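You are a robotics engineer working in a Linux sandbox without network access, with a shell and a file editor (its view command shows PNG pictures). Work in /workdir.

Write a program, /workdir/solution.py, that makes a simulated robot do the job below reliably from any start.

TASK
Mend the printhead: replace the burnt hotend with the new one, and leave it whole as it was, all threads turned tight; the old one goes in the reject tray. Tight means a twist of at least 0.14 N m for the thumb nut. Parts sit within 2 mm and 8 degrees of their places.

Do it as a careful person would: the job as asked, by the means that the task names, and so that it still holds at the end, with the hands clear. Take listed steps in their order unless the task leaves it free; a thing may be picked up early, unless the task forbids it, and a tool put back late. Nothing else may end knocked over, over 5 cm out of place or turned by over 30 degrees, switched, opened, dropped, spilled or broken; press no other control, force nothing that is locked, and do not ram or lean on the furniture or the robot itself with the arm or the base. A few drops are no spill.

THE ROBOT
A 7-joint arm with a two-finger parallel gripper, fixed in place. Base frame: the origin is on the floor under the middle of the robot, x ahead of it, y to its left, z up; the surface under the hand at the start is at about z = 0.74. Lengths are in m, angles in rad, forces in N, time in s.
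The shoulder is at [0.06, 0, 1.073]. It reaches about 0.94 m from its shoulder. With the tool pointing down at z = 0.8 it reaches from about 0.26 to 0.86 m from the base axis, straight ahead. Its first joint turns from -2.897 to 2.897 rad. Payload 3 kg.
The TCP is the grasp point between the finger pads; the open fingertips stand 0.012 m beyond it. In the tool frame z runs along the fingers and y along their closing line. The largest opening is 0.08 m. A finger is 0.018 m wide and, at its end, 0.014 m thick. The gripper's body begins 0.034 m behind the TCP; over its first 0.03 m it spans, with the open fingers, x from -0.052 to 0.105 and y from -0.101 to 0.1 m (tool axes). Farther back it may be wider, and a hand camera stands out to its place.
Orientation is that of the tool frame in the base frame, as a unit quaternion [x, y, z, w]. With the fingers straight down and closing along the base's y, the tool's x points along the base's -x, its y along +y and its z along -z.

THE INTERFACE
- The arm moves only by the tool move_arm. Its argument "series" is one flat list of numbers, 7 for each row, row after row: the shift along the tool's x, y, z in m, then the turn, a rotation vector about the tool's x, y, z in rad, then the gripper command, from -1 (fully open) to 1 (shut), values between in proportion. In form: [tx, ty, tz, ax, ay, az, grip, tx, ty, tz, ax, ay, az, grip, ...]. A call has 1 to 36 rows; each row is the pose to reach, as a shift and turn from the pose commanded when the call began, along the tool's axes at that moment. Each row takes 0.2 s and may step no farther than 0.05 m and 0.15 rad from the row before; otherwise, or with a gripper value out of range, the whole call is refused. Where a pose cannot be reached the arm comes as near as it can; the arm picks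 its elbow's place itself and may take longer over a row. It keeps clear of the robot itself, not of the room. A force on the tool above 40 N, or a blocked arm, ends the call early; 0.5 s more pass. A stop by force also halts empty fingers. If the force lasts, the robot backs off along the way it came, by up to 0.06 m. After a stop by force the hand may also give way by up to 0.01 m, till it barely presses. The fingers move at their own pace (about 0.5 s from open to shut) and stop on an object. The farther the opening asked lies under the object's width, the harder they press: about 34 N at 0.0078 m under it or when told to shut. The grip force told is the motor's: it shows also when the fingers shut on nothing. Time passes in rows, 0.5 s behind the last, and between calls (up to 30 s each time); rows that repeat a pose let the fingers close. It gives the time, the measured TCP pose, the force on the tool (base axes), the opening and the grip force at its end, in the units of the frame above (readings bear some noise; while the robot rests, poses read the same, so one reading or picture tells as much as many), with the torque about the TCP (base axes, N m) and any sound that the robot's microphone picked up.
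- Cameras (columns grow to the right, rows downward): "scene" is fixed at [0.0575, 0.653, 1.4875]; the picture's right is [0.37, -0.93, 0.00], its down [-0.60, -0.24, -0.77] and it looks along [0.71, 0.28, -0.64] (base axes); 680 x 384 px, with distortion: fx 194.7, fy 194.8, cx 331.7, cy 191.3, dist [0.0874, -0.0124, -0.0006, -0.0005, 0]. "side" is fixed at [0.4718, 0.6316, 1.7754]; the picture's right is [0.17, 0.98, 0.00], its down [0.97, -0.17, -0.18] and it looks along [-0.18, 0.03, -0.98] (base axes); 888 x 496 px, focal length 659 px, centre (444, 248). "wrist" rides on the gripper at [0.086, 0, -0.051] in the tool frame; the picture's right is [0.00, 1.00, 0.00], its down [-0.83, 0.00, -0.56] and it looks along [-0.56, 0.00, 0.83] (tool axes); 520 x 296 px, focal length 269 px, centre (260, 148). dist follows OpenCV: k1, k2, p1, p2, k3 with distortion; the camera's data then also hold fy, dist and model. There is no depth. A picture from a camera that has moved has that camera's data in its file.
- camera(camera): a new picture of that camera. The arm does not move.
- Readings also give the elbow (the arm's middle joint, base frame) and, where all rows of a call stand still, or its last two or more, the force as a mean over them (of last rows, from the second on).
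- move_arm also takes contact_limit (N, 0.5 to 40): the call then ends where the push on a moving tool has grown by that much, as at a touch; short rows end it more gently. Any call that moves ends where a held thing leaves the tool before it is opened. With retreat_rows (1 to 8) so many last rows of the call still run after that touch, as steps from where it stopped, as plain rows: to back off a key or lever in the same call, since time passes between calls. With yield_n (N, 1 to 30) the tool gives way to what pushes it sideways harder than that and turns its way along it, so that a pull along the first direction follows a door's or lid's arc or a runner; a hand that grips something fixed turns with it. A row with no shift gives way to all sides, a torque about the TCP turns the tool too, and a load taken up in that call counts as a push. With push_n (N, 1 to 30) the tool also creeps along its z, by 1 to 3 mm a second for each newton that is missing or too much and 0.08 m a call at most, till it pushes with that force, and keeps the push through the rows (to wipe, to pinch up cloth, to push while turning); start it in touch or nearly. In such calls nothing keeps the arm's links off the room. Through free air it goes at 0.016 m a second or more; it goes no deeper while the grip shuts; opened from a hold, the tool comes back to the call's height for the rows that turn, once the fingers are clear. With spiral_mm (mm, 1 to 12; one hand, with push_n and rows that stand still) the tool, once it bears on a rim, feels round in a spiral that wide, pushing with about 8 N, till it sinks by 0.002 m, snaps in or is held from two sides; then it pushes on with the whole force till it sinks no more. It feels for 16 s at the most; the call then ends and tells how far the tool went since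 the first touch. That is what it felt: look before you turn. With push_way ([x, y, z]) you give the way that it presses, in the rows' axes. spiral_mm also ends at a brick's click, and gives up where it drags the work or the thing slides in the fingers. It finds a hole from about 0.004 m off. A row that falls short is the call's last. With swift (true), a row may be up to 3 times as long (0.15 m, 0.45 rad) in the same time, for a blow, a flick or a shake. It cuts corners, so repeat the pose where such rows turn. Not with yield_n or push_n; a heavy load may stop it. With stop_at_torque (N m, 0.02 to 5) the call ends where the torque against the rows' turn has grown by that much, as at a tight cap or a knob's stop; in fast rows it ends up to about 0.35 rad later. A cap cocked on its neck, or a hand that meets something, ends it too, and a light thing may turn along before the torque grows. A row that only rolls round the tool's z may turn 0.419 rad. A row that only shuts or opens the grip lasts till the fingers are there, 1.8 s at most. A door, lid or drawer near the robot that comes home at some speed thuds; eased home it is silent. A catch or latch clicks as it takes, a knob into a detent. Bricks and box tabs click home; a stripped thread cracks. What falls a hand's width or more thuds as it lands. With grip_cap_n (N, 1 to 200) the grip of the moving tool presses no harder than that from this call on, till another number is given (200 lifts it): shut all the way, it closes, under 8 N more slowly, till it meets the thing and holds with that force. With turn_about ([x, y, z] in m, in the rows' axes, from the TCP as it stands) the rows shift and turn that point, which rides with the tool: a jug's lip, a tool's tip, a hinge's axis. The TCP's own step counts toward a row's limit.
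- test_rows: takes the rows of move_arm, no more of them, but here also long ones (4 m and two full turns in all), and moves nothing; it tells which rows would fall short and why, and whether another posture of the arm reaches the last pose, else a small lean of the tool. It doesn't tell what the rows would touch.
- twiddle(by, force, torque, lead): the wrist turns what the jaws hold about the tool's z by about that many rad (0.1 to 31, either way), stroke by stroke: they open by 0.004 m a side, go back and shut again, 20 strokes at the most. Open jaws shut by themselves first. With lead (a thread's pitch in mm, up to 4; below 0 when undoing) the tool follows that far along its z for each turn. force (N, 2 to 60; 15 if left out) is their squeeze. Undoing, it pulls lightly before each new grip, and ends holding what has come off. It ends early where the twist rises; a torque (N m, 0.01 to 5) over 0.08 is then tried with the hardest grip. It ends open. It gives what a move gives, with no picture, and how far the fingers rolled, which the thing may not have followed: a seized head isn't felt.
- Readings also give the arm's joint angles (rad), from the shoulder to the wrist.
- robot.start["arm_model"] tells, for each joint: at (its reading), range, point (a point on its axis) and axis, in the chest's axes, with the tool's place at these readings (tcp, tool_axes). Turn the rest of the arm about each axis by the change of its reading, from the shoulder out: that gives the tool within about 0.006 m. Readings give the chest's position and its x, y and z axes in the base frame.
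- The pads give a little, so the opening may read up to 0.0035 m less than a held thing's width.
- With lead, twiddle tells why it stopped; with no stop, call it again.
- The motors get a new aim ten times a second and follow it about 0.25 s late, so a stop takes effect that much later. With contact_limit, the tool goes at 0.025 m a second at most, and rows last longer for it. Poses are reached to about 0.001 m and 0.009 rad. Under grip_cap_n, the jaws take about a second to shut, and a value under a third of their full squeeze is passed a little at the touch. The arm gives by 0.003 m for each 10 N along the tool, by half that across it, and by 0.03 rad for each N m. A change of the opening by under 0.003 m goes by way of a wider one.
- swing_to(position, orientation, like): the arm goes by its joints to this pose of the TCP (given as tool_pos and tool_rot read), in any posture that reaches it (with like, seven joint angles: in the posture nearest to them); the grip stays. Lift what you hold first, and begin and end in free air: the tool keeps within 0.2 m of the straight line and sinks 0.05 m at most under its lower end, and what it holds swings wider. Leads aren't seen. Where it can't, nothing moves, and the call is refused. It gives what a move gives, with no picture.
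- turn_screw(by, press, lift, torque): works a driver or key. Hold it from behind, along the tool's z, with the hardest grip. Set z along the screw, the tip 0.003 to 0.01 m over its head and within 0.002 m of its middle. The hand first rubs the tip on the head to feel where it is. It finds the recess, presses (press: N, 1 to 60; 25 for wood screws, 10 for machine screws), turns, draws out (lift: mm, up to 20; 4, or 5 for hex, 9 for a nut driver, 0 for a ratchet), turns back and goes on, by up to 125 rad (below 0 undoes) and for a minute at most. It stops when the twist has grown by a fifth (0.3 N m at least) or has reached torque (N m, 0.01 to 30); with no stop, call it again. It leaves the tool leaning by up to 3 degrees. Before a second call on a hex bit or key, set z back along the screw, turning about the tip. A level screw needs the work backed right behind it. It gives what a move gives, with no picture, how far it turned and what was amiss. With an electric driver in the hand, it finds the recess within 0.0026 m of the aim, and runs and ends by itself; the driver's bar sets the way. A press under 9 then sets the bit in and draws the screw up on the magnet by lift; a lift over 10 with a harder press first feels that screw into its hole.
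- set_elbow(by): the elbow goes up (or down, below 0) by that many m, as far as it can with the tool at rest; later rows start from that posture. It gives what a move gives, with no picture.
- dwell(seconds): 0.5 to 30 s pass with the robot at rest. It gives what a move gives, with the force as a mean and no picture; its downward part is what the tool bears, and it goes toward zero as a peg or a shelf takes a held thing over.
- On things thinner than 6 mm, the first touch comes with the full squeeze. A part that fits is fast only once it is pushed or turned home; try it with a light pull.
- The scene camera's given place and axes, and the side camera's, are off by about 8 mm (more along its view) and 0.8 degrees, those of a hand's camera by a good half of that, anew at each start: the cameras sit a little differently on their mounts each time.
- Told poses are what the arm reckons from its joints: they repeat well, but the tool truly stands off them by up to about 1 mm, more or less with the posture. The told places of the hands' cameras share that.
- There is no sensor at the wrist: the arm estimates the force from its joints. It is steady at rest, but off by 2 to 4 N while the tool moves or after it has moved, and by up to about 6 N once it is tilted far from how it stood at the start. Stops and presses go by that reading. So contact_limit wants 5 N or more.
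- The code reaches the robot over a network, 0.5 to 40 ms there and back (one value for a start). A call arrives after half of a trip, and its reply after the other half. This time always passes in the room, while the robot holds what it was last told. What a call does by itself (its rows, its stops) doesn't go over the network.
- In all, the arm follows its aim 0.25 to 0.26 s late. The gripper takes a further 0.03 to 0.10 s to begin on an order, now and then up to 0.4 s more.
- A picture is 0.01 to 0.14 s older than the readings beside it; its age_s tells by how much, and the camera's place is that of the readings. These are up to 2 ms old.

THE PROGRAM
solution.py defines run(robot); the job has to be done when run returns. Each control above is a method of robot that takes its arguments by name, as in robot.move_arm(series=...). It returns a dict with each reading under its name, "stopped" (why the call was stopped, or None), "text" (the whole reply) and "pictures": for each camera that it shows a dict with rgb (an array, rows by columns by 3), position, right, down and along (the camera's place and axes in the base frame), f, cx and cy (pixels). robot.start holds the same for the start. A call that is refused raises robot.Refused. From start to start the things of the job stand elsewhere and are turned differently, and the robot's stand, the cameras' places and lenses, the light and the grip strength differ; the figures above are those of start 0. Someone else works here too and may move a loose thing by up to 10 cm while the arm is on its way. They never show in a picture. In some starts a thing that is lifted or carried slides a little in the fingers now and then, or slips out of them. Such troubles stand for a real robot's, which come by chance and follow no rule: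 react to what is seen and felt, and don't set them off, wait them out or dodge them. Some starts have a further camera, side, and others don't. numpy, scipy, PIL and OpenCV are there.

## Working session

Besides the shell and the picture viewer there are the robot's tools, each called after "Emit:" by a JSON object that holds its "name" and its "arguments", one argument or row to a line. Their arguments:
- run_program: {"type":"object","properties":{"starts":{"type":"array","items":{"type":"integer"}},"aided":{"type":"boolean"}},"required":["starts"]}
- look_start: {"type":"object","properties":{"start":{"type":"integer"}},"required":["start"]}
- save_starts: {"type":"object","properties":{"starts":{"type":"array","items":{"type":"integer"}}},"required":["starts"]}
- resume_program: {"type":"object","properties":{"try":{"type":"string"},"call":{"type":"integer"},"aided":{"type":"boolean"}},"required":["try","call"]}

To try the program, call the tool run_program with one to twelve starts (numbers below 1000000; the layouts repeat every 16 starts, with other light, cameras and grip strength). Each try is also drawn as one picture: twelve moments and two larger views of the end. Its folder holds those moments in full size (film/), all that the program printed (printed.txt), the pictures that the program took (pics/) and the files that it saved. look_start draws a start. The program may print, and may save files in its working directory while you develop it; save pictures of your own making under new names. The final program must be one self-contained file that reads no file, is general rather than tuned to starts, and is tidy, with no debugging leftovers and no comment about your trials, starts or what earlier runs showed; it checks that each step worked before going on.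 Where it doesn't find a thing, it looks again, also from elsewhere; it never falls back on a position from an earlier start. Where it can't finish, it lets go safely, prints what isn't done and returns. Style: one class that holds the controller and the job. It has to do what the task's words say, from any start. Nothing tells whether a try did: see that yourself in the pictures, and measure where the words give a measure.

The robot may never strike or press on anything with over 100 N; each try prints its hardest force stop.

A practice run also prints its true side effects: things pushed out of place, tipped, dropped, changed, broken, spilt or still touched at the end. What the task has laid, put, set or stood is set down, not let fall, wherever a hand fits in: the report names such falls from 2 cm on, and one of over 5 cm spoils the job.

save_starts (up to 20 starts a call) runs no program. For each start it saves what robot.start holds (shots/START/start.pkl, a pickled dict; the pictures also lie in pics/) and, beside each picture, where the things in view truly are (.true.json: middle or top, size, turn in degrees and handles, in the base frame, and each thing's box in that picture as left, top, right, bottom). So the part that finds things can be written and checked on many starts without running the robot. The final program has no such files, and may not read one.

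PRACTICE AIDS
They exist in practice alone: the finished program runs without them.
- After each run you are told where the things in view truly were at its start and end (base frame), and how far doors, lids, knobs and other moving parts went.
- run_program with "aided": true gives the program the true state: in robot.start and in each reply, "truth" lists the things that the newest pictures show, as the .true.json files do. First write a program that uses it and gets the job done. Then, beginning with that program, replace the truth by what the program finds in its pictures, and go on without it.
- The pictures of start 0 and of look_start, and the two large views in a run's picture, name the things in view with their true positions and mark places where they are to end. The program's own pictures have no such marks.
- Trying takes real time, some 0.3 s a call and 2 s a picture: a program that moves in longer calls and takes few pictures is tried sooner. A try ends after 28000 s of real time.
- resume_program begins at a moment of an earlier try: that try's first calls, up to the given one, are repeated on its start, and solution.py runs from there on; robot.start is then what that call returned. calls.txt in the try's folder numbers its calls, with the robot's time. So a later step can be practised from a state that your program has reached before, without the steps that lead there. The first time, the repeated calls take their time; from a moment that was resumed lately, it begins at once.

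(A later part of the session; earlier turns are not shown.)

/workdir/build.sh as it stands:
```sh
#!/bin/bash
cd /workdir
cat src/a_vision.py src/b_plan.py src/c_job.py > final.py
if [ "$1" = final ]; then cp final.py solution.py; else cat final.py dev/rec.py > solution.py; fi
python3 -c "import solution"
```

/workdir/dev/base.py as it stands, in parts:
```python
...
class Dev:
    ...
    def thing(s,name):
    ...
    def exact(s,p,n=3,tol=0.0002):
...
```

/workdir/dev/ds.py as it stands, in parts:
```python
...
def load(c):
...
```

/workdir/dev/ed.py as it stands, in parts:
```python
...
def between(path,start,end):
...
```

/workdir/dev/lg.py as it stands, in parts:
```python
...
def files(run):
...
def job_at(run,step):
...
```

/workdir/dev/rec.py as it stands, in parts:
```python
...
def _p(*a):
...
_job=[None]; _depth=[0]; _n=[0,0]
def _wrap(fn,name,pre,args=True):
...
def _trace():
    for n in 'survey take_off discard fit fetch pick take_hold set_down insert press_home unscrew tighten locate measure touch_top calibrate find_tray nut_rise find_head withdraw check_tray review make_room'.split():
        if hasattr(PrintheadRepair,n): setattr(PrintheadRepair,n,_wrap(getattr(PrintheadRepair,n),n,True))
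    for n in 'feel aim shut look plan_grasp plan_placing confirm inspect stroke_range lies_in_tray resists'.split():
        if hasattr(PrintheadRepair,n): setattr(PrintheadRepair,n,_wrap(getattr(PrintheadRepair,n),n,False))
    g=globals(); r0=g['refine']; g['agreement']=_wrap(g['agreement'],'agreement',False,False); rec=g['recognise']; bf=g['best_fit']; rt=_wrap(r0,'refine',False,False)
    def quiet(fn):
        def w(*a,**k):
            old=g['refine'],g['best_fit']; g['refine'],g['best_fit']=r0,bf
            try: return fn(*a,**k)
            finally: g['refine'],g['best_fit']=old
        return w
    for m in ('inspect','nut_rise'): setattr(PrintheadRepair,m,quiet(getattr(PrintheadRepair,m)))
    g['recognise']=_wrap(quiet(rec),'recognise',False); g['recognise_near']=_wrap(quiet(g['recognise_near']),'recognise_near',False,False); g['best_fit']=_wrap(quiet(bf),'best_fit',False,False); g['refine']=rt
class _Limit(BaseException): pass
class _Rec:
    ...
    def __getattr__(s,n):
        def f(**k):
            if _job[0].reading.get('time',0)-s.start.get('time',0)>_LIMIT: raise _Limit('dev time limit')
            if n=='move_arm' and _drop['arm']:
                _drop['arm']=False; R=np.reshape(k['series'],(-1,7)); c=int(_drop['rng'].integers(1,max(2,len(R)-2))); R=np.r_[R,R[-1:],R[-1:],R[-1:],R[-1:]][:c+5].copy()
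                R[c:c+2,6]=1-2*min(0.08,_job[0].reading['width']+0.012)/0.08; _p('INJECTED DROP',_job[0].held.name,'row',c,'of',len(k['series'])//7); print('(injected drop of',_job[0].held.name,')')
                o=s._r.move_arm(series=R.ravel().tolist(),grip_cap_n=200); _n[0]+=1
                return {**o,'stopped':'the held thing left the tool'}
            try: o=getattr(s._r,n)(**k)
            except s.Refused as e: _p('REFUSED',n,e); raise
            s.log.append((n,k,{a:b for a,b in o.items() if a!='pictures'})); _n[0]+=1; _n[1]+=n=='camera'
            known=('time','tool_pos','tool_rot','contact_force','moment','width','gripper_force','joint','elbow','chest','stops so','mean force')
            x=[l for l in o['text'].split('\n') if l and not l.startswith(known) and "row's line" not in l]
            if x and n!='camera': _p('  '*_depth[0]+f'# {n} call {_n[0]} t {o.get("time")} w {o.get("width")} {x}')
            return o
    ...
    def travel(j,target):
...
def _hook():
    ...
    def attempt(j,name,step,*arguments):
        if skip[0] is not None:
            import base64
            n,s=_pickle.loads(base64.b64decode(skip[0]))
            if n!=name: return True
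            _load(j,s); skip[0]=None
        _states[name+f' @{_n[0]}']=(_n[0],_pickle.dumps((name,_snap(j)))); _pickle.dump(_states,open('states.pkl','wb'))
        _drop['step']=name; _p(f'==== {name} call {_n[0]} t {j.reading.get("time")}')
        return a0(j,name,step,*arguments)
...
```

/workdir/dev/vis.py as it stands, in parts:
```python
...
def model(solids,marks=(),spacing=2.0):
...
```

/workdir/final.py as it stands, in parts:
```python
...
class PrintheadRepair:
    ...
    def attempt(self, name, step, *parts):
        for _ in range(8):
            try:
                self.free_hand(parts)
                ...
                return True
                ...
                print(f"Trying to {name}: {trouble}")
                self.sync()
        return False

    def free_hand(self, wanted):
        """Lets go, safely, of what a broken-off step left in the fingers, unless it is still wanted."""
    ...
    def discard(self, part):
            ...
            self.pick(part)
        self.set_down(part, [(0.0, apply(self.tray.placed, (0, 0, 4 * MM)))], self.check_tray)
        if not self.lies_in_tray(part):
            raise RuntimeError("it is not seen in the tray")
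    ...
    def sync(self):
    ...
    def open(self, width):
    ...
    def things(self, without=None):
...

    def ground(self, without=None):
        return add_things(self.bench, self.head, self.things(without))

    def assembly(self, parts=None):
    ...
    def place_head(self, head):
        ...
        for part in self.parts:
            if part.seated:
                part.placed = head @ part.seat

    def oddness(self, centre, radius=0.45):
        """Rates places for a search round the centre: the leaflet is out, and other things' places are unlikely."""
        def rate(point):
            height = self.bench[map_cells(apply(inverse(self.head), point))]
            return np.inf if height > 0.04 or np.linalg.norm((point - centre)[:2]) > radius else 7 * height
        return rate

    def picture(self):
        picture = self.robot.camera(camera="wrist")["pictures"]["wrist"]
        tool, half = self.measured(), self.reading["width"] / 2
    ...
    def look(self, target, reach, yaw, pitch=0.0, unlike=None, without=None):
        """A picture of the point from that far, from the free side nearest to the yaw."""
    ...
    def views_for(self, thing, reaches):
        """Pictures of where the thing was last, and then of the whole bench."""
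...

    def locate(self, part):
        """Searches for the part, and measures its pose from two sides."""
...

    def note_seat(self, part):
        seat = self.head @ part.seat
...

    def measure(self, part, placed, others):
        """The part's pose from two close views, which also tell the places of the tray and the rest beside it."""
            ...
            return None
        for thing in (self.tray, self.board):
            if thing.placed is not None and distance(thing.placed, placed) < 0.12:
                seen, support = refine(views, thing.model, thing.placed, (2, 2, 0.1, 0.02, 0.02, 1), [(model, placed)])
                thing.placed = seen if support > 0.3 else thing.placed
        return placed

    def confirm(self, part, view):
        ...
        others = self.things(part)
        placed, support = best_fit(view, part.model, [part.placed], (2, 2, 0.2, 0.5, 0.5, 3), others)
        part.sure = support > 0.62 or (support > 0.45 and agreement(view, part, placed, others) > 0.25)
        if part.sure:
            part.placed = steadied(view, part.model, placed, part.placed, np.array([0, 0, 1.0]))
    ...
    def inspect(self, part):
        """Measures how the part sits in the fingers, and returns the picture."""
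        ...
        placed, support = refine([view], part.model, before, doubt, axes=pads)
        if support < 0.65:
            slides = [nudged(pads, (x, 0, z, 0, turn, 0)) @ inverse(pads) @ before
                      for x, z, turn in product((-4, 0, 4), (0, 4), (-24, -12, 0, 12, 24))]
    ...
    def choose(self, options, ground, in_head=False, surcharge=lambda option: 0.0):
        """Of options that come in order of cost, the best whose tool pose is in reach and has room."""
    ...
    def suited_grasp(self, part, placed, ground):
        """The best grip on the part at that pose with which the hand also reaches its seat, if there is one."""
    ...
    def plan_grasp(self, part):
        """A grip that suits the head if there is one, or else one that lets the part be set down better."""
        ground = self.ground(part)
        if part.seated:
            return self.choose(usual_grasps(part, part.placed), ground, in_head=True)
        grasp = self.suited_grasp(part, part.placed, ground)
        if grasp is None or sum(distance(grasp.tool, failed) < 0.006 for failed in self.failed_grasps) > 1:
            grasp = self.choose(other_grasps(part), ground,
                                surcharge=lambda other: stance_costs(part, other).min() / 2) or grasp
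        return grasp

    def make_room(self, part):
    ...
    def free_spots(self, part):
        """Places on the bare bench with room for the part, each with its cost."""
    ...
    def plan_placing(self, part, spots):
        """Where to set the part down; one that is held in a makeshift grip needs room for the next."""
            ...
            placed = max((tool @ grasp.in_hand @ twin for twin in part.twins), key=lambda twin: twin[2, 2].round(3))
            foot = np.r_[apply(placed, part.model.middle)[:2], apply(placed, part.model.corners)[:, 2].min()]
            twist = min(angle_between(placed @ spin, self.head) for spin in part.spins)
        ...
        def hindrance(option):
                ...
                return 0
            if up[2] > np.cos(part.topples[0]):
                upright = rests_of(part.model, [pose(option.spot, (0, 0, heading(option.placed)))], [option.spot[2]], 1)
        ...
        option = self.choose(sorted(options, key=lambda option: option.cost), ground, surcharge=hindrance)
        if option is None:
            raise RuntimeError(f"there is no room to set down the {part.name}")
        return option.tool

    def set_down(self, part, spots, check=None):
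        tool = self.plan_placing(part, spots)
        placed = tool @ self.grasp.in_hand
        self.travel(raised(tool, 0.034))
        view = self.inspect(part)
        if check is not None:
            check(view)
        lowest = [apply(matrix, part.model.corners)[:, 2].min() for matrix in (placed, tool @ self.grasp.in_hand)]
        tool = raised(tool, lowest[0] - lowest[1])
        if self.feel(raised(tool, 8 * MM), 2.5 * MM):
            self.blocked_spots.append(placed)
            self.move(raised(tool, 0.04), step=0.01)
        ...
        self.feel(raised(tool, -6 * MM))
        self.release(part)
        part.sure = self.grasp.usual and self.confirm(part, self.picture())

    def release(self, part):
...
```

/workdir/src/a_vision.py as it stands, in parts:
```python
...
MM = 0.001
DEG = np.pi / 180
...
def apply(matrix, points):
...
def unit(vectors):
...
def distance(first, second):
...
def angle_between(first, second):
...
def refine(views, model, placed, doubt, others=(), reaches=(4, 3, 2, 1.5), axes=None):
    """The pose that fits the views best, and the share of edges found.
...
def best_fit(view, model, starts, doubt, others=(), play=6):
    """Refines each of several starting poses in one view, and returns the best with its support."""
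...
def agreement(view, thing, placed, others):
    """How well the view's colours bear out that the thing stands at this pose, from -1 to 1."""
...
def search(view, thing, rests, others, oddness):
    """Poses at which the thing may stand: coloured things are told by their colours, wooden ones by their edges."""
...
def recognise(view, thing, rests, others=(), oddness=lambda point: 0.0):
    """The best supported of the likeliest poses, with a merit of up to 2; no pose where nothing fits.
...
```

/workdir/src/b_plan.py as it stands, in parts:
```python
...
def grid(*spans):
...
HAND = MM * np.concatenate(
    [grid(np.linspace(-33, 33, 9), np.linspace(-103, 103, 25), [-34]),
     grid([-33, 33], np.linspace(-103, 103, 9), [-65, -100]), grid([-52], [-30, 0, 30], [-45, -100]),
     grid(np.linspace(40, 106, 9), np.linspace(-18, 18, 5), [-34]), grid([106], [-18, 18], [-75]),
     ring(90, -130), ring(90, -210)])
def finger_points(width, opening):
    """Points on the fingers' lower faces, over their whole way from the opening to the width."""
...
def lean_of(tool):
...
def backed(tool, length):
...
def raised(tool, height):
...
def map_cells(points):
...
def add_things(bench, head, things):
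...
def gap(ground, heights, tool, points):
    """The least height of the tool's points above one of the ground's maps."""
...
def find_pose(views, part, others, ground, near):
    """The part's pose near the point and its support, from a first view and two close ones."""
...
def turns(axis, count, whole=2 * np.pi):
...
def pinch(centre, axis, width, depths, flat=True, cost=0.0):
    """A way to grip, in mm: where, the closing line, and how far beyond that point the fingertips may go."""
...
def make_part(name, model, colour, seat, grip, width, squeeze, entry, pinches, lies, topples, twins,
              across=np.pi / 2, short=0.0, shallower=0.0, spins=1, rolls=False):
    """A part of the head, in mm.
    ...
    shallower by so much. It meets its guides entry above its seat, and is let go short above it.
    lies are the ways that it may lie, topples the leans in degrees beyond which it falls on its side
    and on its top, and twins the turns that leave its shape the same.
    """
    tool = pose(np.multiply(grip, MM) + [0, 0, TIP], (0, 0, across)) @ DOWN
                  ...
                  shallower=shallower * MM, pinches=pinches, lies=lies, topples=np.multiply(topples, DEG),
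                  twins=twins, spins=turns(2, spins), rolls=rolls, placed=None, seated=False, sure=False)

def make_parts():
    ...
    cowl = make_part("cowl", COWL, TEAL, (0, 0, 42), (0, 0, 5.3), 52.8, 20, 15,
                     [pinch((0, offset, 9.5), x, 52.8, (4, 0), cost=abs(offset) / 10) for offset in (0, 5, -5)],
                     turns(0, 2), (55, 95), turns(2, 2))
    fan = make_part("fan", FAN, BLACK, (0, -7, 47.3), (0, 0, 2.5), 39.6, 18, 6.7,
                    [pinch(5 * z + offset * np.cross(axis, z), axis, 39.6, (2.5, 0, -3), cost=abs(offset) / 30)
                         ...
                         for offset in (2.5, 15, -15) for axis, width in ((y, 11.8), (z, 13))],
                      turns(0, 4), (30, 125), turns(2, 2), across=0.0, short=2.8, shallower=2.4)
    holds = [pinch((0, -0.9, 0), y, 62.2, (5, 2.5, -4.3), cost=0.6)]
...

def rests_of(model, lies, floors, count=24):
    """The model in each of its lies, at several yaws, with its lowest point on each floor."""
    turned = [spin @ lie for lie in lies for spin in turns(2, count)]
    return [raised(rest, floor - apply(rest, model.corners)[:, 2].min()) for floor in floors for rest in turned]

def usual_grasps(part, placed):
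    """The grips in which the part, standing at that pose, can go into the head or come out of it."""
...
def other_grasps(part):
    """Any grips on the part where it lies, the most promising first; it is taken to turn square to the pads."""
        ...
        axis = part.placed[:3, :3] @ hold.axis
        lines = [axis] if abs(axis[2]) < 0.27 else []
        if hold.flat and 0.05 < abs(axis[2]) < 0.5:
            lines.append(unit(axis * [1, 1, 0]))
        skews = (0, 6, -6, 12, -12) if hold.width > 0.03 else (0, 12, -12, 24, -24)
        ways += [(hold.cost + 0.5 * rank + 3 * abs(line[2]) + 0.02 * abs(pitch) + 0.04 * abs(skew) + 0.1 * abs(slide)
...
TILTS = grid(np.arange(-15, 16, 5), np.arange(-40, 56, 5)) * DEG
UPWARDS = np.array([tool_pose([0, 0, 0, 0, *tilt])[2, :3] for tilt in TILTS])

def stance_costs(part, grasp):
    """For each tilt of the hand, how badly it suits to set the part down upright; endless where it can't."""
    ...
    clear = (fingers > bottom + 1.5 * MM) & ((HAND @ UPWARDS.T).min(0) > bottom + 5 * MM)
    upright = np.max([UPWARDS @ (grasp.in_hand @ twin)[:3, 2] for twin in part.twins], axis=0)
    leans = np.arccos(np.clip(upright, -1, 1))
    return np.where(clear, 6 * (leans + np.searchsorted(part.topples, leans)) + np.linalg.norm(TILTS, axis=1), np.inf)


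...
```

View /workdir/pics/a.png

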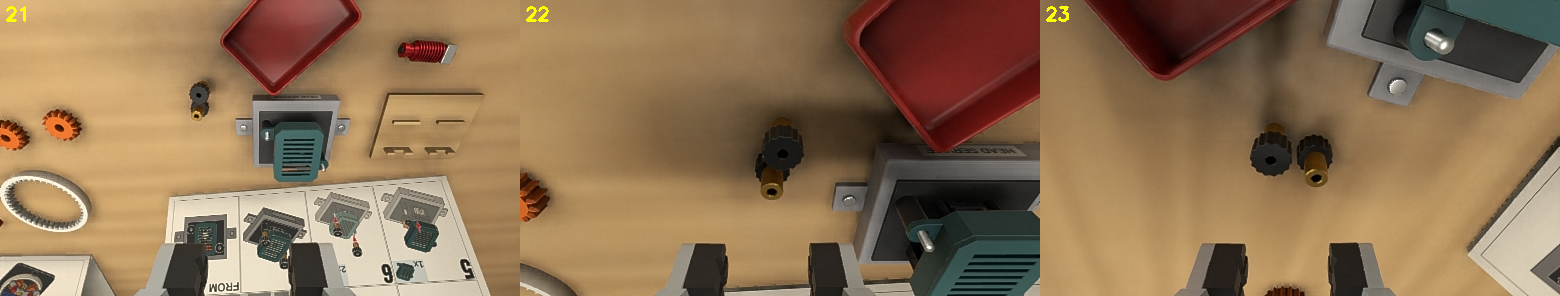

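```bash
cd /workdir && cat > /tmp/e.py <<'EOF'
from dev.ed import *
sub(C,[
(between(C,"    def locate(self, part):","    def note_seat"),'''    def hints_for(self, part):
        """Places where the part seems to lie, each with the view that suggests it."""
        before = self.head if part.placed is None else part.placed
        others, oddness = self.things(part), self.oddness(before[:3, 3])
        rests = rests_of(part.model, part.lies, [self.head[2, 3]])
        for count, view in enumerate(self.views_for(part, (0.2, 0.34))):
            _, placed = recognise(view, part, rests, others, oddness)
            if placed is not None:
                yield apply(placed, part.model.middle), view
            if count == 1 and distance(before, self.head) < 0.2:
                yield self.head[:3, 3], view

    def locate(self, part):
        """Searches for the part, and measures its pose from two sides."""
        part.sure, tried = False, []
        for hint, view in self.hints_for(part):
            if sum(np.linalg.norm((hint - other)[:2]) < 0.02 for other in tried) > 1:
                continue
            tried.append(hint)
            placed = self.measure(part, hint, view)
            if placed is not None:
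                before = self.head if part.placed is None else part.placed
                twins = [placed @ twin for twin in part.twins]
                part.placed = min(twins, key=lambda twin: angle_between(twin, before) - 9 * twin[2, 2])
                part.sure = True
                self.note_seat(part)
                return
        raise RuntimeError(f"the {part.name} is not in sight")

'''),
(between(C,"    def measure(self, part, placed, others):","        for thing in (self.tray, self.board):"),'''    def measure(self, part, hint, view):
        """The part's pose, if it lies near the hint; the views also tell the places of the tray and the rest."""
        ground, others = self.ground(part), self.things(part)
        below = ground.lean[map_cells(apply(ground.back, hint) + grid(*[(-0.02, 0, 0.02)] * 2, [0]))].max()
        middle = np.r_[hint[:2], max(hint[2], self.head[2, 3] + min(below, 0.045))]
        views = [self.look(middle, 0.16, self.state[3], without=part)]
        views.append(self.look(middle, 0.16, self.state[3], unlike=views[0], without=part))
        placed, support = find_pose([view, *views], part, others, ground, middle)
        if support < 0.55 + min(0.07, self.oddness(middle)(apply(placed, part.model.middle))):
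            return None
'''),
('''                seen, support = refine(views, thing.model, thing.placed, (2, 2, 0.1, 0.02, 0.02, 1), [(model, placed)])
''','''                seen, support = refine(views, thing.model, thing.placed, (2, 2, 0.1, 0.02, 0.02, 1),
                                       [(part.model, placed)])
'''),
])
s=open('/workdir/dev/rec.py').read()
s=s.replace("g['recognise_near']=_wrap(quiet(g['recognise_near']),'recognise_near',False,False)","g['find_pose']=_wrap(quiet(g['find_pose']),'find_pose',False,False)")
open('/workdir/dev/rec.py','w').write(s)
EOF
PYTHONPATH=. python3 /tmp/e.py && ./build.sh; grep -h -B2 "out of reach" runs/025_start41/trace.txt runs/025_start46/trace.txt | cut -c1-330 | head -24; grep -h "recognise(., hotend rest\|recognise(., reject tray" runs/022_*/trace.txt | awk '{print $2,$3,$(NF-7)}' | sed 's/[(,]//g' | sort | awk '{printf "%s ", $NF} END{print ""}' | cut -c1-900
```

```text
> take_off(cowl) call 383
  > locate(cowl) call 383
      # move_arm call 384 t 613.9 w 0.03 ['out of reach, approached as far as the arm can: row 8 (row 8: joint 1 at its end (1 is at the shoulder); short by 0.013 m and 0.0 rad)']
    ! look: a pose is out of reach
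> take_off(cowl) call 384
  > locate(cowl) call 384
      # move_arm call 385 t 614.7 w 0.03 ['out of reach, approached as far as the arm can: row 1 (row 1: joint 1 at its end (1 is at the shoulder); short by 0.032 m and 0.052 rad)']
    ! look: a pose is out of reach
> take_off(cowl) call 385
  > locate(cowl) call 385
      # move_arm call 386 t 615.5 w 0.03 ['out of reach, approached as far as the arm can: row 1 (row 1: joint 1 at its end (1 is at the shoulder); short by 0.038 m and 0.087 rad)']
    ! look: a pose is out of reach
--
          recognise(., clamp, [96], [9], <function PrintheadRepair.oddness.<local) = (1.188, pose([137.3, -123.2, 5.3] zxy [22.2, 89.3, 69.3]))
        recognise_near() = pose([137.3, -123.2, 5.3] zxy [22.2, 89.3, 69.3])
          # move_arm call 835 t 1477.1 w 0.0296 ['out of reach, approached as far as the arm can: row 10 (row 10: joint 1, 7 at its end (1 is at the shoulder); short by 0.001 m and 0.122 rad)']
        ! look: a pose is out of reach
--
        refine() = (pose([143.9, -138.1, 19.0] zxy [164.7, -0.1, 1.0]), 0.2227)
        refine() = (pose([142.1, -145.0, 26.2] zxy [94.0, 88.7, 70.6]), 0.2697)
        # move_arm call 846 t 1491.4 w 0.0296 ['out of reach, approached as far as the arm can: row 2 (row 2: joint 1 at its end (1 is at the shoulder); short by 0.005 m and 0.017 rad)']
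      ! look: a pose is out of reach
--
        refine() = (pose([143.1, -138.6, 17.8] zxy [164.7, -0.1, -3.6]), 0.2285)
0.6226 0.6885 0.7182 0.7947 0.8314 0.895 0.9039 0.9239 0.962 0.9623 0.9625 0.979 0.985 0.986 0.9898 0.9948 0.9995 1.006 1.032 1.043 1.044 1.056 1.064 1.068 1.071 1.082 1.084 1.09 1.093 1.1 1.101 1.118 1.136 1.138 1.144 1.151 1.151 1.178 1.178 1.183 1.189 1.235 1.252 rest rest rest rest rest 0.9543 1.062 1.064 1.085 1.139 1.225 1.23 1.245 1.247 1.252 1.273 1.288 1.358 1.378 1.398 1.414 1.417 1.417 1.435 1.439 1.487 1.488 1.492 1.494 1.502 1.502 1.502 1.515 1.524 1.536 1.539 1.545 1.552 1.56 1.56 1.56 1.563 1.578 1.582 1.583 1.583 1.584 1.584 1.584 1.606 1.609 1.611 1.622 1.622 1.624 1.625 1.629 1.63 1.632 1.637 1.641 1.643 1.645 1.645 1.649 1.653 1.67 1.679 1.685 1.715 1.736 1.76 tray 
```

```bash
cd /workdir && ls runs/025_start41; sed -n '5,7p' runs/025_start41/calls.txt | cut -c1-300; cat runs/025_start41/pics/$(ls runs/025_start41/pics | grep json | sed -n 30p) | head -c 600; grep -c "out of reach" runs/02[2-5]_*/trace.txt | grep -v ":0"; grep -h "out of reach, " runs/0*/trace.txt | grep -o "row [0-9]*: [a-z0-9, ]*" | sed 's/row [0-9]*//' | sort | uniq -c; tail -c 700 runs/025_start41/printed.txt
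```

```text
calls.txt
film
film.png
pics
printed.txt
solution.py
states.pkl
trace.txt
5 7.0 s camera
6 9.2 s move_arm
7 9.2 s camera
{"position": [0.3441, 0.5699, 0.8681], "right": [-0.7077, 0.7065, -0.0005], "down": [0.5847, 0.5861, 0.561], "along": [0.3967, 0.3967, -0.8278], "f": 268.7, "cx": 260.0, "cy": 148.0, "age_s": 0.027}runs/025_start41/trace.txt:6
runs/025_start46/trace.txt:6
      5 : joint 1 at its end 
      1 : joint 1, 7 at its end 
jected drop of cowl )
Trying to take off the cowl: the cowl slipped out of the fingers
Trying to take off the cowl: the cowl is not in sight
Trying to take off the cowl: the cowl is not in sight
Trying to take off the cowl: the cowl is not in sight
Trying to take off the cowl: the cowl is not in sight
Trying to take off the cowl: a pose is out of reach
Trying to take off the cowl: a pose is out of reach
Trying to take off the cowl: a pose is out of reach
Not done: take off the cowl; take off the fan; take off the clamp; put the burnt hotend in the reject tray; fit the new hotend; fit the clamp; fit the fan; fit the cowl; fit the rear thumb nut; fit the front thumb nut; check the reject tray
```

```bash
cd /workdir && python3 - <<'EOF'
import pickle
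from dev.lg import *
print(pickle.load(open('shots/0/start.pkl','rb')).keys())
st=pickle.load(open('runs/025_start38/states.pkl','rb')); print([k for k in st if 'clamp' in k][:8])
key=[k for k in st if 'fit the clamp /pick' in k or 'clamp /pick' in k]; print(key)
J=job_at('025_start38',key[-1]); p=J.clamp; print(fmt(J,p.placed),p.sure)
g=J.ground(p); r,c=map_cells(np.array([[0.021,y/1000,0] for y in range(60,150,5)])); print((g.exact[r,c]*1000).round())
best=[]
for o in other_grasps(p):
    if lean_of(o.tool)>56*DEG: continue
    way=[backed(o.tool,l) for l in (0,.015,.04,.08)]
    room=min(gap(g,g.wide,s,HAND) for s in way); r2=min(gap(g,g.exact,s,HAND) for s in way); f=min(gap(g,g.tight,s,finger_points(o.width,o.opening)) for s in way)
    best.append((round(room*1000,1),round(r2*1000,1),round(f*1000,1),round(o.width*1000),round(np.degrees(lean_of(o.tool))),round(o.cost,1)))
print(len(best)); print(sorted(best,key=lambda b:-min(b[0],b[2]))[:5]); print(sorted(best,key=lambda b:-min(b[1],b[2]))[:5]); print(sorted(best,key=lambda b:-b[0])[:5])
h=(np.clip(g.exact*2500,0,255)).astype(np.uint8)[300:600,300:650][::-1]
im=cv2.imread(files('025_start38')[33]); im2=cv2.imread(files('025_start38')[34])
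cv2.imwrite('pics/a.png',np.hstack([cv2.cvtColor(h[:296],cv2.COLOR_GRAY2BGR),im,im2]))
EOF
```

```text
dict_keys(['stopped', 'text', 'time', 'tool_pos', 'tool_rot', 'contact_force', 'moment', 'width', 'gripper_force', 'joint angles', 'elbow', 'chest position', 'chest axes', 'pictures', 'arm_model'])
['take off the clamp @217', 'take off the clamp /pick @217', 'take off the clamp /set_down @229', 'take off the clamp /locate @231', 'fit the clamp @292', 'fit the clamp /pick @292', 'fit the clamp /locate @292', 'fit the clamp /pick @298']
['take off the clamp /pick @217', 'fit the clamp /pick @292', 'fit the clamp /pick @298', 'fit the clamp /pick @304', 'fit the clamp /pick @310', 'fit the clamp /pick @316', 'fit the clamp /pick @322', 'fit the clamp /pick @328', 'fit the clamp /pick @334']
[21.4, 90.1, 1.3] [10.0, 2.3, 0.3] True
[ 0.  0.  0.  0.  0.  0.  0.  0.  0.  4. 28. 28. 34. 44. 54. 64. 74. 84.]
4000
[(np.float64(-13.3), np.float64(-3.3), np.float64(10.6), 44, 0, np.float64(1.7)), (np.float64(-13.3), np.float64(-3.3), np.float64(10.7), 44, 0, np.float64(2.2)), (np.float64(-14.0), np.float64(-11.0), np.float64(6.5), 44, 32, np.float64(2.4)), (np.float64(-14.0), np.float64(-11.0), np.float64(6.5), 44, 32, np.float64(2.8)), (np.float64(-15.3), np.float64(-5.3), np.float64(10.6), 44, 0, np.float64(2.0))]
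[(np.float64(-13.3), np.float64(-3.3), np.float64(10.6), 44, 0, np.float64(1.7)), (np.float64(-13.3), np.float64(-3.3), np.float64(10.7), 44, 0, np.float64(2.2)), (np.float64(-18.6), np.float64(-3.6), np.float64(9.0), 44, 10, np.float64(1.3)), (np.float64(-18.6), np.float64(-3.6), np.float64(9.0), 44, 10, np.float64(1.7)), (np.float64(-19.3), np.float64(-4.3), np.float64(8.3), 44, 10, np.float64(1.7))]
[(np.float64(-13.3), np.float64(-3.3), np.float64(10.6), 44, 0, np.float64(1.7)), (np.float64(-13.3), np.float64(-3.3), np.float64(10.7), 44, 0, np.float64(2.2)), (np.float64(-14.0), np.float64(-11.0), np.float64(6.5), 44, 32, np.float64(2.4)), (np.float64(-14.0), np.float64(-11.0), np.float64(6.5), 44, 32, np.float64(2.8)), (np.float64(-15.3), np.float64(-5.3), np.float64(10.6), 44, 0, np.float64(2.0))]
```

View /workdir/pics/a.png

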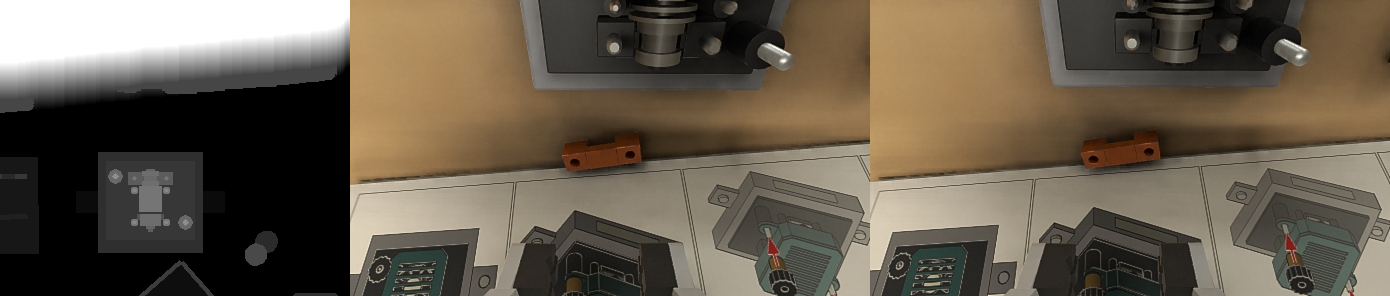

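```bash
cd /workdir && awk '/==== fit the clamp/{f=1} f' runs/025_start46/trace.txt | grep "plan_grasp\|inspect\|plan_placing\|measure() \|shut(18\|! " | cut -c1-190 | head -42
```

```text
      plan_grasp(clamp) = G(tool([-38.7, -150.5, 20.7] yaw -172.8 lean 20.0) w43.8 c1.73 False)
        shut(18) = 0.0444
      inspect(clamp) = . in_hand [-6.14, 0.55, 16.59] [70.2, -1.4, -94.5] pic 49
      plan_placing(clamp, [120]) = tool([146.0, -130.0, 19.1] yaw 0.0 lean 50.0)
    ! set_down: the clamp slipped out of the fingers
      measure() = pose([-0.8, -145.6, 6.3] zxy [47.9, -89.4, 36.6])
      plan_grasp(clamp) = G(tool([-3.0, -136.8, 21.0] yaw -66.6 lean 10.0) w43.8 c1.78 False)
        shut(18) = 0.0448
      inspect(clamp) = . in_hand [-4.56, 0.49, 21.22] [-55.7, 4.0, 89.9] pic 54
      plan_placing(clamp, [120]) = tool([-59.8, -192.0, 20.4] yaw 90.0 lean 45.0)
      inspect(clamp) = . in_hand [-7.77, -0.58, 15.54] [-80.0, 0.9, 97.0] pic 55
      measure() = tool([-60.5, -196.7, 13.3] yaw -3.4 lean 2.1)
      plan_grasp(clamp) = G(tool([-58.1, -196.9, 16.5] yaw 176.6 lean 2.1) w11.8 c0.28 False)
        shut(18) = 0.0118
      inspect(clamp) = . in_hand [-2.87, -0.27, 2.94] [-179.5, -0.7, -179.8] pic 60
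      plan_placing(clamp, [120]) = pose([200.6, -127.5, 29.8] zxy [27.8, 4.3, -124.9])
      inspect(clamp) = . in_hand [-3.4, -0.25, 2.09] [-179.4, -0.6, -179.7] pic 61
      measure() = tool([192.1, -129.0, 13.4] yaw -154.0 lean 1.3)
      plan_grasp(clamp) = G(tool([186.0, -132.1, 18.9] yaw 25.8 lean 20.0) w11.8 c1.14 False)
        shut(18) = 0.0118
      inspect(clamp) = . in_hand [-5.27, -0.19, 7.58] [-179.4, -20.3, 179.5] pic 66
      plan_placing(clamp, [120]) = pose([140.6, -147.4, 33.5] zxy [-175.5, -8.5, -124.5])
      inspect(clamp) = . in_hand [-5.22, 0.0, 7.58] [-179.8, -19.9, 179.6] pic 67
      measure() = tool([166.7, -139.1, 13.6] yaw -175.2 lean 1.3)
      plan_grasp(clamp) = G(tool([173.4, -138.7, 19.0] yaw -175.0 lean 20.0) w11.8 c1.13 False)
        shut(18) = 0.0118
      inspect(clamp) = . in_hand [-4.75, -0.14, 7.44] [-178.8, -19.7, 179.4] pic 72
      plan_placing(clamp, [120]) = pose([140.4, -147.2, 33.1] zxy [-175.5, -8.5, -124.5])
      inspect(clamp) = . in_hand [-5.01, -0.3, 7.05] [-179.1, -19.7, 179.3] pic 73
      measure() = tool([168.4, -139.4, 13.3] yaw 4.5 lean 1.9)
      plan_grasp(clamp) = G(tool([166.6, -139.7, 18.7] yaw 4.1 lean 20.1) w11.8 c1.16 False)
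        shut(18) = 0.0118
      inspect(clamp) = . in_hand [-1.04, 0.32, 5.43] [179.7, 20.5, -0.7] pic 78
      plan_placing(clamp, [120]) = pose([139.9, -146.3, 28.9] zxy [-175.5, -8.5, -124.5])
      inspect(clamp) = . in_hand [-1.19, 0.3, 5.21] [-180.0, 20.5, -0.5] pic 79
  ! fetch: the clamp does not come to lie upright
      measure() = tool([169.6, -138.0, 13.5] yaw -173.9 lean 1.8)
      plan_grasp(clamp) = G(tool([171.3, -138.0, 18.9] yaw -173.6 lean 20.1) w11.8 c1.16 False)
        shut(18) = 0.0118
      inspect(clamp) = . in_hand [-0.45, -0.01, 4.84] [179.5, 20.1, 0.1] pic 84
      plan_placing(clamp, [120]) = pose([140.1, -146.4, 28.1] zxy [-175.5, -8.5, -124.5])
      inspect(clamp) = . in_hand [-0.77, -0.33, 4.24] [179.1, 19.4, -0.3] pic 85
```

```bash
cd /workdir && python3 - <<'EOF'
import re,glob,collections,numpy as np
S=collections.defaultdict(list)
for f in glob.glob('runs/02[2-5]_*/trace.txt'):
    T=open(f).read().split('\n'); ctx=[]
    for k,l in enumerate(T):
        m=re.search(r'> (press_home|take_hold|set_down|discard|review)',l)
        if m: c=m.group(1)
        m=re.search(r'confirm\((.*?), \.\) = (\w+)',l)
        if m:
            b=[x for x in T[k-2:k] if 'best_fit' in x][-1]; s=float(re.search(r', ([\d.e-]+)\)$',b).group(1))
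            S[(m.group(1).split()[-1] if 'hotend' not in m.group(1) else m.group(1),c)].append((round(s,2),m.group(2)[0]))
for k,v in sorted(S.items()): v.sort(); print(k,len(v),'med',v[len(v)//2][0],' '.join('%.2f%s'%x for x in v[:7]))
EOF
grep -n -B12 -A3 "confirm(cowl" runs/025_start35/trace.txt | head -18 | cut -c1-200
```

```text
('burnt hotend', 'discard') 22 med 0.79 0.17F 0.17F 0.17F 0.18F 0.18F 0.18F 0.19F
('burnt hotend', 'set_down') 36 med 0.81 0.61T 0.64T 0.66T 0.67T 0.67T 0.67T 0.68T
('burnt hotend', 'take_hold') 1 med 0.73 0.73T
('clamp', 'press_home') 16 med 0.85 0.77T 0.78T 0.80T 0.80T 0.82T 0.84T 0.84T
('clamp', 'set_down') 18 med 0.9 0.77T 0.78T 0.81T 0.82T 0.83T 0.87T 0.89T
('clamp', 'take_hold') 34 med 0.9 0.73T 0.74T 0.80T 0.81T 0.81T 0.82T 0.84T
('cowl', 'press_home') 15 med 0.95 0.93T 0.93T 0.94T 0.94T 0.95T 0.95T 0.95T
('cowl', 'set_down') 20 med 0.94 0.50T 0.86T 0.91T 0.91T 0.92T 0.92T 0.93T
('cowl', 'take_hold') 20 med 0.93 0.49T 0.62T 0.81T 0.86T 0.90T 0.91T 0.91T
('fan', 'press_home') 16 med 0.87 0.67T 0.80T 0.84T 0.84T 0.84T 0.85T 0.86T
('fan', 'set_down') 19 med 0.97 0.58T 0.58T 0.78T 0.83T 0.90T 0.90T 0.95T
('fan', 'take_hold') 20 med 0.98 0.70T 0.73T 0.89T 0.95T 0.97T 0.98T 0.98T
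('new hotend', 'press_home') 19 med 0.9 0.84T 0.87T 0.87T 0.88T 0.89T 0.90T 0.90T
('new hotend', 'take_hold') 49 med 0.84 0.50T 0.61T 0.75T 0.76T 0.77T 0.77T 0.77T
('nut', 'set_down') 44 med 0.86 0.76T 0.79T 0.79T 0.80T 0.81T 0.81T 0.82T
('nut', 'take_hold') 37 med 0.92 0.00F 0.00F 0.78T 0.82T 0.88T 0.89T 0.89T
131-      aim(tool([0.0, 0.0, 66.0] yaw 90.0 lean 0.0), 0.0005) = None err [-0.18, 0.23, -0.3] 0.33 F [0.9, 1.0, 0.4]
132-      feel(tool([0.0, 0.0, 60.0] yaw 90.0 lean 0.0)) = False err [-0.11, -0.26, -0.4] 0.33 F [0.1, 1.2, -0.1]
133-      shut(7) = 0.0529
134-      shut(20) = 0.0526
135-    inspect(cowl) = . in_hand [-0.21, -0.12, 17.6] [-0.1, 0.4, 90.1] pic 21
136-  > set_down(cowl, [120]) call 187
137-    plan_placing(cowl, [120]) = tool([-45.2, -190.2, 17.9] yaw 90.0 lean 0.0)
138-    inspect(cowl) = . in_hand [-0.34, -0.23, 17.47] [-0.2, 0.3, 90.2] pic 22
139-    feel(tool([-45.2, -190.2, 25.8] yaw 90.0 lean 0.0), 0.0025) = False err [-0.64, -0.01, 0.13] 0.49 F [0.6, 1.2, -0.2]
140-    feel(tool([-45.2, -190.2, 11.8] yaw 90.0 lean 0.0)) = True err [-0.5, 0.55, 10.73] 0.29 F [0.2, 1.5, -0.2]
141-      best_fit() = (pose([-48.1, -192.7, 5.1] zxy [0.2, 1.1, 0.5]), 0.4963)
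142-      agreement() = 0.7234
143:    confirm(cowl, .) = True pic 23
144-==== take off the fan call 195 t 321.7
145-> take_off(fan) call 195
146-  > pick(fan) call 195
--
370-    touch_top() = -0.0011
```

```bash
cd /workdir && python3 - <<'EOF'
import re,glob,collections,numpy as np
S=collections.defaultdict(list)
for f in glob.glob('runs/02[2-5]_*/trace.txt'):
    T=open(f).read().split('\n')
    for k,l in enumerate(T):
        m=re.search(r'> (touch_top|take_hold|set_down|insert|unscrew|tighten)\((\w+ ?\w*)',l)
        if m: c=m.group(1); nm=m.group(2)
        m=re.search(r'feel\(.*= True err (\[.*?\]) [\d.]+ F (\[.*?\])',l)
        if m: S[c].append((eval(m.group(2))[2],eval(m.group(1))[2],f[5:16],nm))
for k,v in S.items():
    F=np.array([x[0] for x in v]); E=np.array([x[1] for x in v]); print(k,len(v),'F',np.percentile(F,[0,5,25,50,75,100]).round(1),'err',np.percentile(E,[0,5,25,50,75,95,100]).round(1))
print(sorted(S['set_down'],key=lambda x:-x[1])[:8]); print(sorted(S['set_down'],key=lambda x:x[1])[:4])
EOF
```

```text
touch_top 90 F [-1.4 -0.6  0.3  1.2  1.7 10. ] err [ 4.9  5.   5.9  6.1 13.4 15.1 15.6]
set_down 169 F [-1.6 -0.8  0.4  1.1  1.8  4.3] err [ 2.3  5.4  6.   6.4  6.8  7.6 12.8]
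insert 157 F [-1.9 -0.7  0.3  0.9  1.6  3.6] err [ 2.   2.2  2.9  7.4  9.8 17.8 17.9]
unscrew 4 F [-1.1 -1.1 -1.1 -0.4  0.2  0.3] err [-5.4 -5.3 -5.2 -5.  -4.9 -4.7 -4.6]
take_hold 1 F [-0.4 -0.4 -0.4 -0.4 -0.4 -0.4] err [0.6 0.6 0.6 0.6 0.6 0.6 0.6]
[(1.4, 12.82, '022_start30', 'fan'), (-0.2, 10.73, '025_start35', 'cowl'), (1.9, 9.63, '025_start46', 'clamp'), (1.5, 8.04, '025_start44', 'burnt hotend'), (1.2, 7.85, '022_start30', 'rear thumb'), (0.9, 7.72, '025_start46', 'rear thumb'), (1.0, 7.67, '025_start46', 'front thumb'), (0.6, 7.67, '022_start21', 'burnt hotend')]
[(2.5, 2.34, '022_start27', 'new hotend'), (0.6, 3.34, '025_start44', 'cowl'), (3.0, 4.28, '025_start46', 'clamp'), (-0.8, 4.49, '025_start46', 'clamp')]
```

```bash
cd /workdir && cat > /tmp/e.py <<'EOF'
from dev.ed import *
sub(B,[
("across=np.pi / 2, short=0.0, shallower=0.0, spins=1, rolls=False):","across=np.pi / 2, short=0.0, shallower=0.0, spins=1, rolls=False, length=1.0, clarity=0.62):"),
('''    lies are the ways that it may lie, topples the leans in degrees beyond which it falls on its side
    and on its top, and twins the turns that leave its shape the same.
''','''    lies are the ways that it may lie, and twins the turns that leave its shape the same. topples are
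    the leans in degrees beyond which it falls on its side and on its top; it stands length times as
    firmly along its x. clarity is the share of its edges that a picture must bear out.
'''),
("twins=twins, spins=turns(2, spins), rolls=rolls, placed=None, seated=False, sure=False)",
 "twins=twins, spins=turns(2, spins), rolls=rolls, length=length, clarity=clarity,\n                  placed=None, seated=False, sure=False)"),
('''                     [pinch((0, offset, 9.5), x, 52.8, (4, 0), cost=abs(offset) / 10) for offset in (0, 5, -5)],
                     turns(0, 2), (55, 95), turns(2, 2))''','''                     [pinch((0, offset, 9.5), x, 52.8, (4, 0), cost=abs(offset) / 10) for offset in (0, 5, -5)]
                     + [pinch((offset, 0, 9.5), y, 73.8, (4, 0), cost=1.5) for offset in (0, 11, -11)],
                     turns(0, 2), (55, 95), turns(2, 2), clarity=0.85)'''),
("turns(0, 4), (30, 125), turns(2, 2), across=0.0, short=2.8, shallower=2.4)","turns(0, 4), (30, 120), turns(2, 2), across=0.0, short=2.8, shallower=2.4, length=3.7)"),
('''        lines = [axis] if abs(axis[2]) < 0.27 else []
        if hold.flat and 0.05 < abs(axis[2]) < 0.5:
            lines.append(unit(axis * [1, 1, 0]))
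''','''        slope, level = np.arcsin(np.clip(axis[2], -1, 1)), unit(axis * [1, 1, 0])
        slopes = [slope] if abs(slope) < 30 * DEG else []
        if hold.flat:
            slopes += [value * DEG for value in (0, 15, -15) if 3 < abs(slope / DEG - value) < 30 and value * slope >= 0]
        lines = [level * np.cos(value) + (0, 0, np.sin(value)) for value in slopes]
'''),
('''def stance_costs(part, grasp):''','''def part_lean(part, ups):
    """How far the part leans, as it bears on its toppling, given the upward directions in its own frame."""
    return np.arccos(np.clip(unit(ups / [part.length, 1, 1])[..., 2], -1, 1))


def stance_costs(part, grasp):'''),
('''    upright = np.max([UPWARDS @ (grasp.in_hand @ twin)[:3, 2] for twin in part.twins], axis=0)
    leans = np.arccos(np.clip(upright, -1, 1))
    return np.where(clear, 6 * (leans + np.searchsorted(part.topples, leans)) + np.linalg.norm(TILTS, axis=1), np.inf)
''','''    ups = np.array([UPWARDS @ (grasp.in_hand @ twin)[:3, :3] for twin in part.twins])
    costs = np.arccos(np.clip(ups[..., 2], -1, 1)) + np.searchsorted(part.topples, part_lean(part, ups))
    return np.where(clear, 6 * costs.min(0) + np.linalg.norm(TILTS, axis=1), np.inf)
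'''),
])
sub(C,[
('''        self.set_down(part, [(0.0, apply(self.tray.placed, (0, 0, 4 * MM)))], self.check_tray)
''','''        spots = [(30 * abs(x), apply(self.tray.placed, (x, 0, 4 * MM))) for x in (0, 0.015, -0.015)]
        if self.plan_placing(part, spots) is None:
            self.set_down(part, self.free_spots(part))
            raise RuntimeError("it needs another grip")
        self.set_down(part, spots, self.check_tray)
'''),
('''        self.sync()
        ground = self.ground()
        points = np.r_[HAND, finger_points(0.0, self.reading["width"])]
''','''        if abs(self.reading["joint angles"][2]) > 0.8:
            self.reading = self.robot.set_elbow(by=0.2)
        self.sync()
        ground = self.ground()
        points = np.r_[HAND, finger_points(0.0, self.reading["width"])]
'''),
('''    def ground(self, without=None):
        return add_things(self.bench, self.head, self.things(without))
''','''    def ground(self, without=None, daring=0.0):
        """The height map; its cautious guess of the unknown things is lowered by daring."""
        return add_things(self.bench - daring, self.head, self.things(without))
'''),
('''        placed, support = best_fit(view, part.model, [part.placed], (2, 2, 0.2, 0.5, 0.5, 3), others)
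        part.sure = support > 0.62 or (support > 0.45 and agreement(view, part, placed, others) > 0.25)
''','''        placed, support = best_fit(view, part.model, [part.placed], (2, 2, 0.2, 0.5, 0.5, 3), others,
                                   6 if part.seated else 12)
        part.sure = support > part.clarity - (0.15 if agreement(view, part, placed, others) > 0.25 else 0.0)
'''),
("        if support < 0.65:\n","        if support < part.clarity + 0.03:\n"),
('''        ground = self.ground(part)
        if part.seated:
            return self.choose(usual_grasps(part, part.placed), ground, in_head=True)
        grasp = self.suited_grasp(part, part.placed, ground)
        if grasp is None or sum(distance(grasp.tool, failed) < 0.006 for failed in self.failed_grasps) > 1:
            grasp = self.choose(other_grasps(part), ground,
                                surcharge=lambda other: stance_costs(part, other).min() / 2) or grasp
        return grasp
''','''        if part.seated:
            return self.choose(usual_grasps(part, part.placed), self.ground(part), in_head=True)
        for daring in (0.0, 0.02):
            ground = self.ground(part, daring)
            grasp = self.suited_grasp(part, part.placed, ground)
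            if grasp is None or sum(distance(grasp.tool, failed) < 0.006 for failed in self.failed_grasps) > 1:
                grasp = self.choose(other_grasps(part), ground,
                                    surcharge=lambda other: stance_costs(part, other).min() / 2) or grasp
            if grasp is not None:
                return grasp
        return None
'''),
("            if up[2] > np.cos(part.topples[0]):","            if part_lean(part, option.placed[2, :3]) < part.topples[0]:"),
('''        if option is None:
            raise RuntimeError(f"there is no room to set down the {part.name}")
        return option.tool
''','''        return None if option is None else option.tool
'''),
(between(C,"    def set_down(self, part, spots, check=None):","        if check is not None:"),'''    def set_down(self, part, spots, check=None):
        for _ in range(2):
            tool = self.plan_placing(part, spots)
            if tool is None:
                raise RuntimeError(f"there is no room to set down the {part.name}")
            placed = tool @ self.grasp.in_hand
            self.travel(raised(tool, 0.034))
            view = self.inspect(part)
            if angle_between(placed, tool @ self.grasp.in_hand) < 10 * DEG:
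                break
'''),
('''        lowest = [apply(matrix, part.model.corners)[:, 2].min() for matrix in (placed, tool @ self.grasp.in_hand)]
        tool = raised(tool, lowest[0] - lowest[1])
''','''        floor = lowest(part.model, placed)
        tool = raised(tool, floor - lowest(part.model, tool @ self.grasp.in_hand))
'''),
('''        self.release(part)
        part.sure = self.grasp.usual and''','''        self.release(part)
        part.placed = raised(part.placed, min(0.0, floor + 0.5 * MM - lowest(part.model, part.placed)))
        part.sure = self.grasp.usual and'''),
])
sub(B,[("    return [raised(rest, floor - apply(rest, model.corners)[:, 2].min()) for","    return [raised(rest, floor - lowest(model, rest)) for"),
("def rests_of(","def lowest(model, placed):\n    return apply(placed, model.corners)[:, 2].min()\n\n\ndef rests_of(")])
sub(C,[("apply(placed, part.model.corners)[:, 2].min()]","lowest(part.model, placed)]")])
s=open('/workdir/dev/rec.py').read()
s=s.replace('''_p(f'==== {name} call {_n[0]} t {j.reading.get("time")}')''','''_p(f'==== {name} call {_n[0]} t {j.reading.get("time")} q {j.reading.get("joint angles")}')''')
s=s.replace("            if x and n!='camera':","            if n=='set_elbow': _p('ELBOW',_job[0].reading['joint angles'],o['joint angles'])\n            if x and n!='camera':")
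open('/workdir/dev/rec.py','w').write(s)
EOF
PYTHONPATH=. python3 /tmp/e.py && ./build.sh; cat dev/t11.py
```

```text
"""offline regrasp sequences"""
import sys,time
from dev.lg import *
run,step,idx,n=sys.argv[1],sys.argv[2],int(sys.argv[3]),int(sys.argv[4])
rng=np.random.default_rng(0)
def settle(J,part,T,name):
    tilt=np.degrees(np.arccos(np.clip(T[2,2],-1,1)))
    if 'nut' in name: new=0 if tilt<18 else 180 if tilt>125 else 89
    elif name=='fan': new=0 if tilt<78 else 90 if tilt<102 else 180
    elif name=='clamp': new=0 if tilt<42 else 90 if tilt<132 else 180
    else: new=0 if tilt<78 else 90 if tilt<98 else 180
    ax=unit(np.cross([0,0,1],T[:3,2])); c=apply(T,part.model.middle)
    U=pose(c,ax*(new-tilt)*DEG)@pose(-c)@T
    return raised(U,J.head[2,3]-apply(U,part.model.corners)[:,2].min()),tilt
for k in range(n):
    J=job_at(run,step); part=J.parts[idx]; J.held=None; part.sure=False; part.seated=False
    lie=part.lies[1+k%(len(part.lies)-1)]; G=J.ground(part)
    while True:
        T=J.head@pose((rng.uniform(-.13,.13),rng.uniform(-.16,.03),0),(0,0,rng.uniform(0,6.3)))@lie; T=raised(T,J.head[2,3]-apply(T,part.model.corners)[:,2].min())
        if G.tight[map_cells(apply(G.back@T,part.model.points))].max()==0: break
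    part.placed,part.sure=T,True; out=[str((apply(G.back,T[:3,3])[:2]*1000).round())+' tilt %.0f'%np.degrees(np.arccos(T[2,2]))]; t0=time.time()
    for _ in range(6):
        try:
            J.held=None; g=J.plan_grasp(part)
            if g is None: out.append('NO ROOM'); break
            if g.usual: out.append('OK'); break
            J.held,J.grasp=part,g; tool=J.plan_placing(part,J.free_spots(part))
        except RuntimeError as e: out.append(str(e)); break
        part.placed,tilt=settle(J,part,tool@g.in_hand,part.name)
        out.append('[w%.0f c%.1f %.0f>%.0f: %.0f]'%(g.width*1e3,g.cost,np.degrees(tool_state(g.tool)[5]),np.degrees(tool_state(tool)[5]),tilt))
    if out[-1]!='OK':
        G=J.ground(part); seat=J.head@part.seat; print('  at',fmt(J,part.placed),[(p.name,fmt(J,p.placed)) for p in J.parts if not p.seated and p is not part])
        for g in usual_grasps(part,part.placed)[:4]: print('  lean %.0f'%np.degrees(lean_of(g.tool)),'reach',reachable(g.tool),'%.2f'%wrist_roll(g.tool),'seat',reachable(seat@inverse(g.in_hand),LONGEST+0.005),'%.2f'%wrist_roll(seat@inverse(g.in_hand)),'room %.1f fing %.1f'%(gap(G,G.wide,g.tool,HAND)*1e3,gap(G,G.tight,g.tool,finger_points(g.width,g.opening))*1e3))
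    print(part.name,*out,'%.0fs'%(time.time()-t0),flush=True)
```

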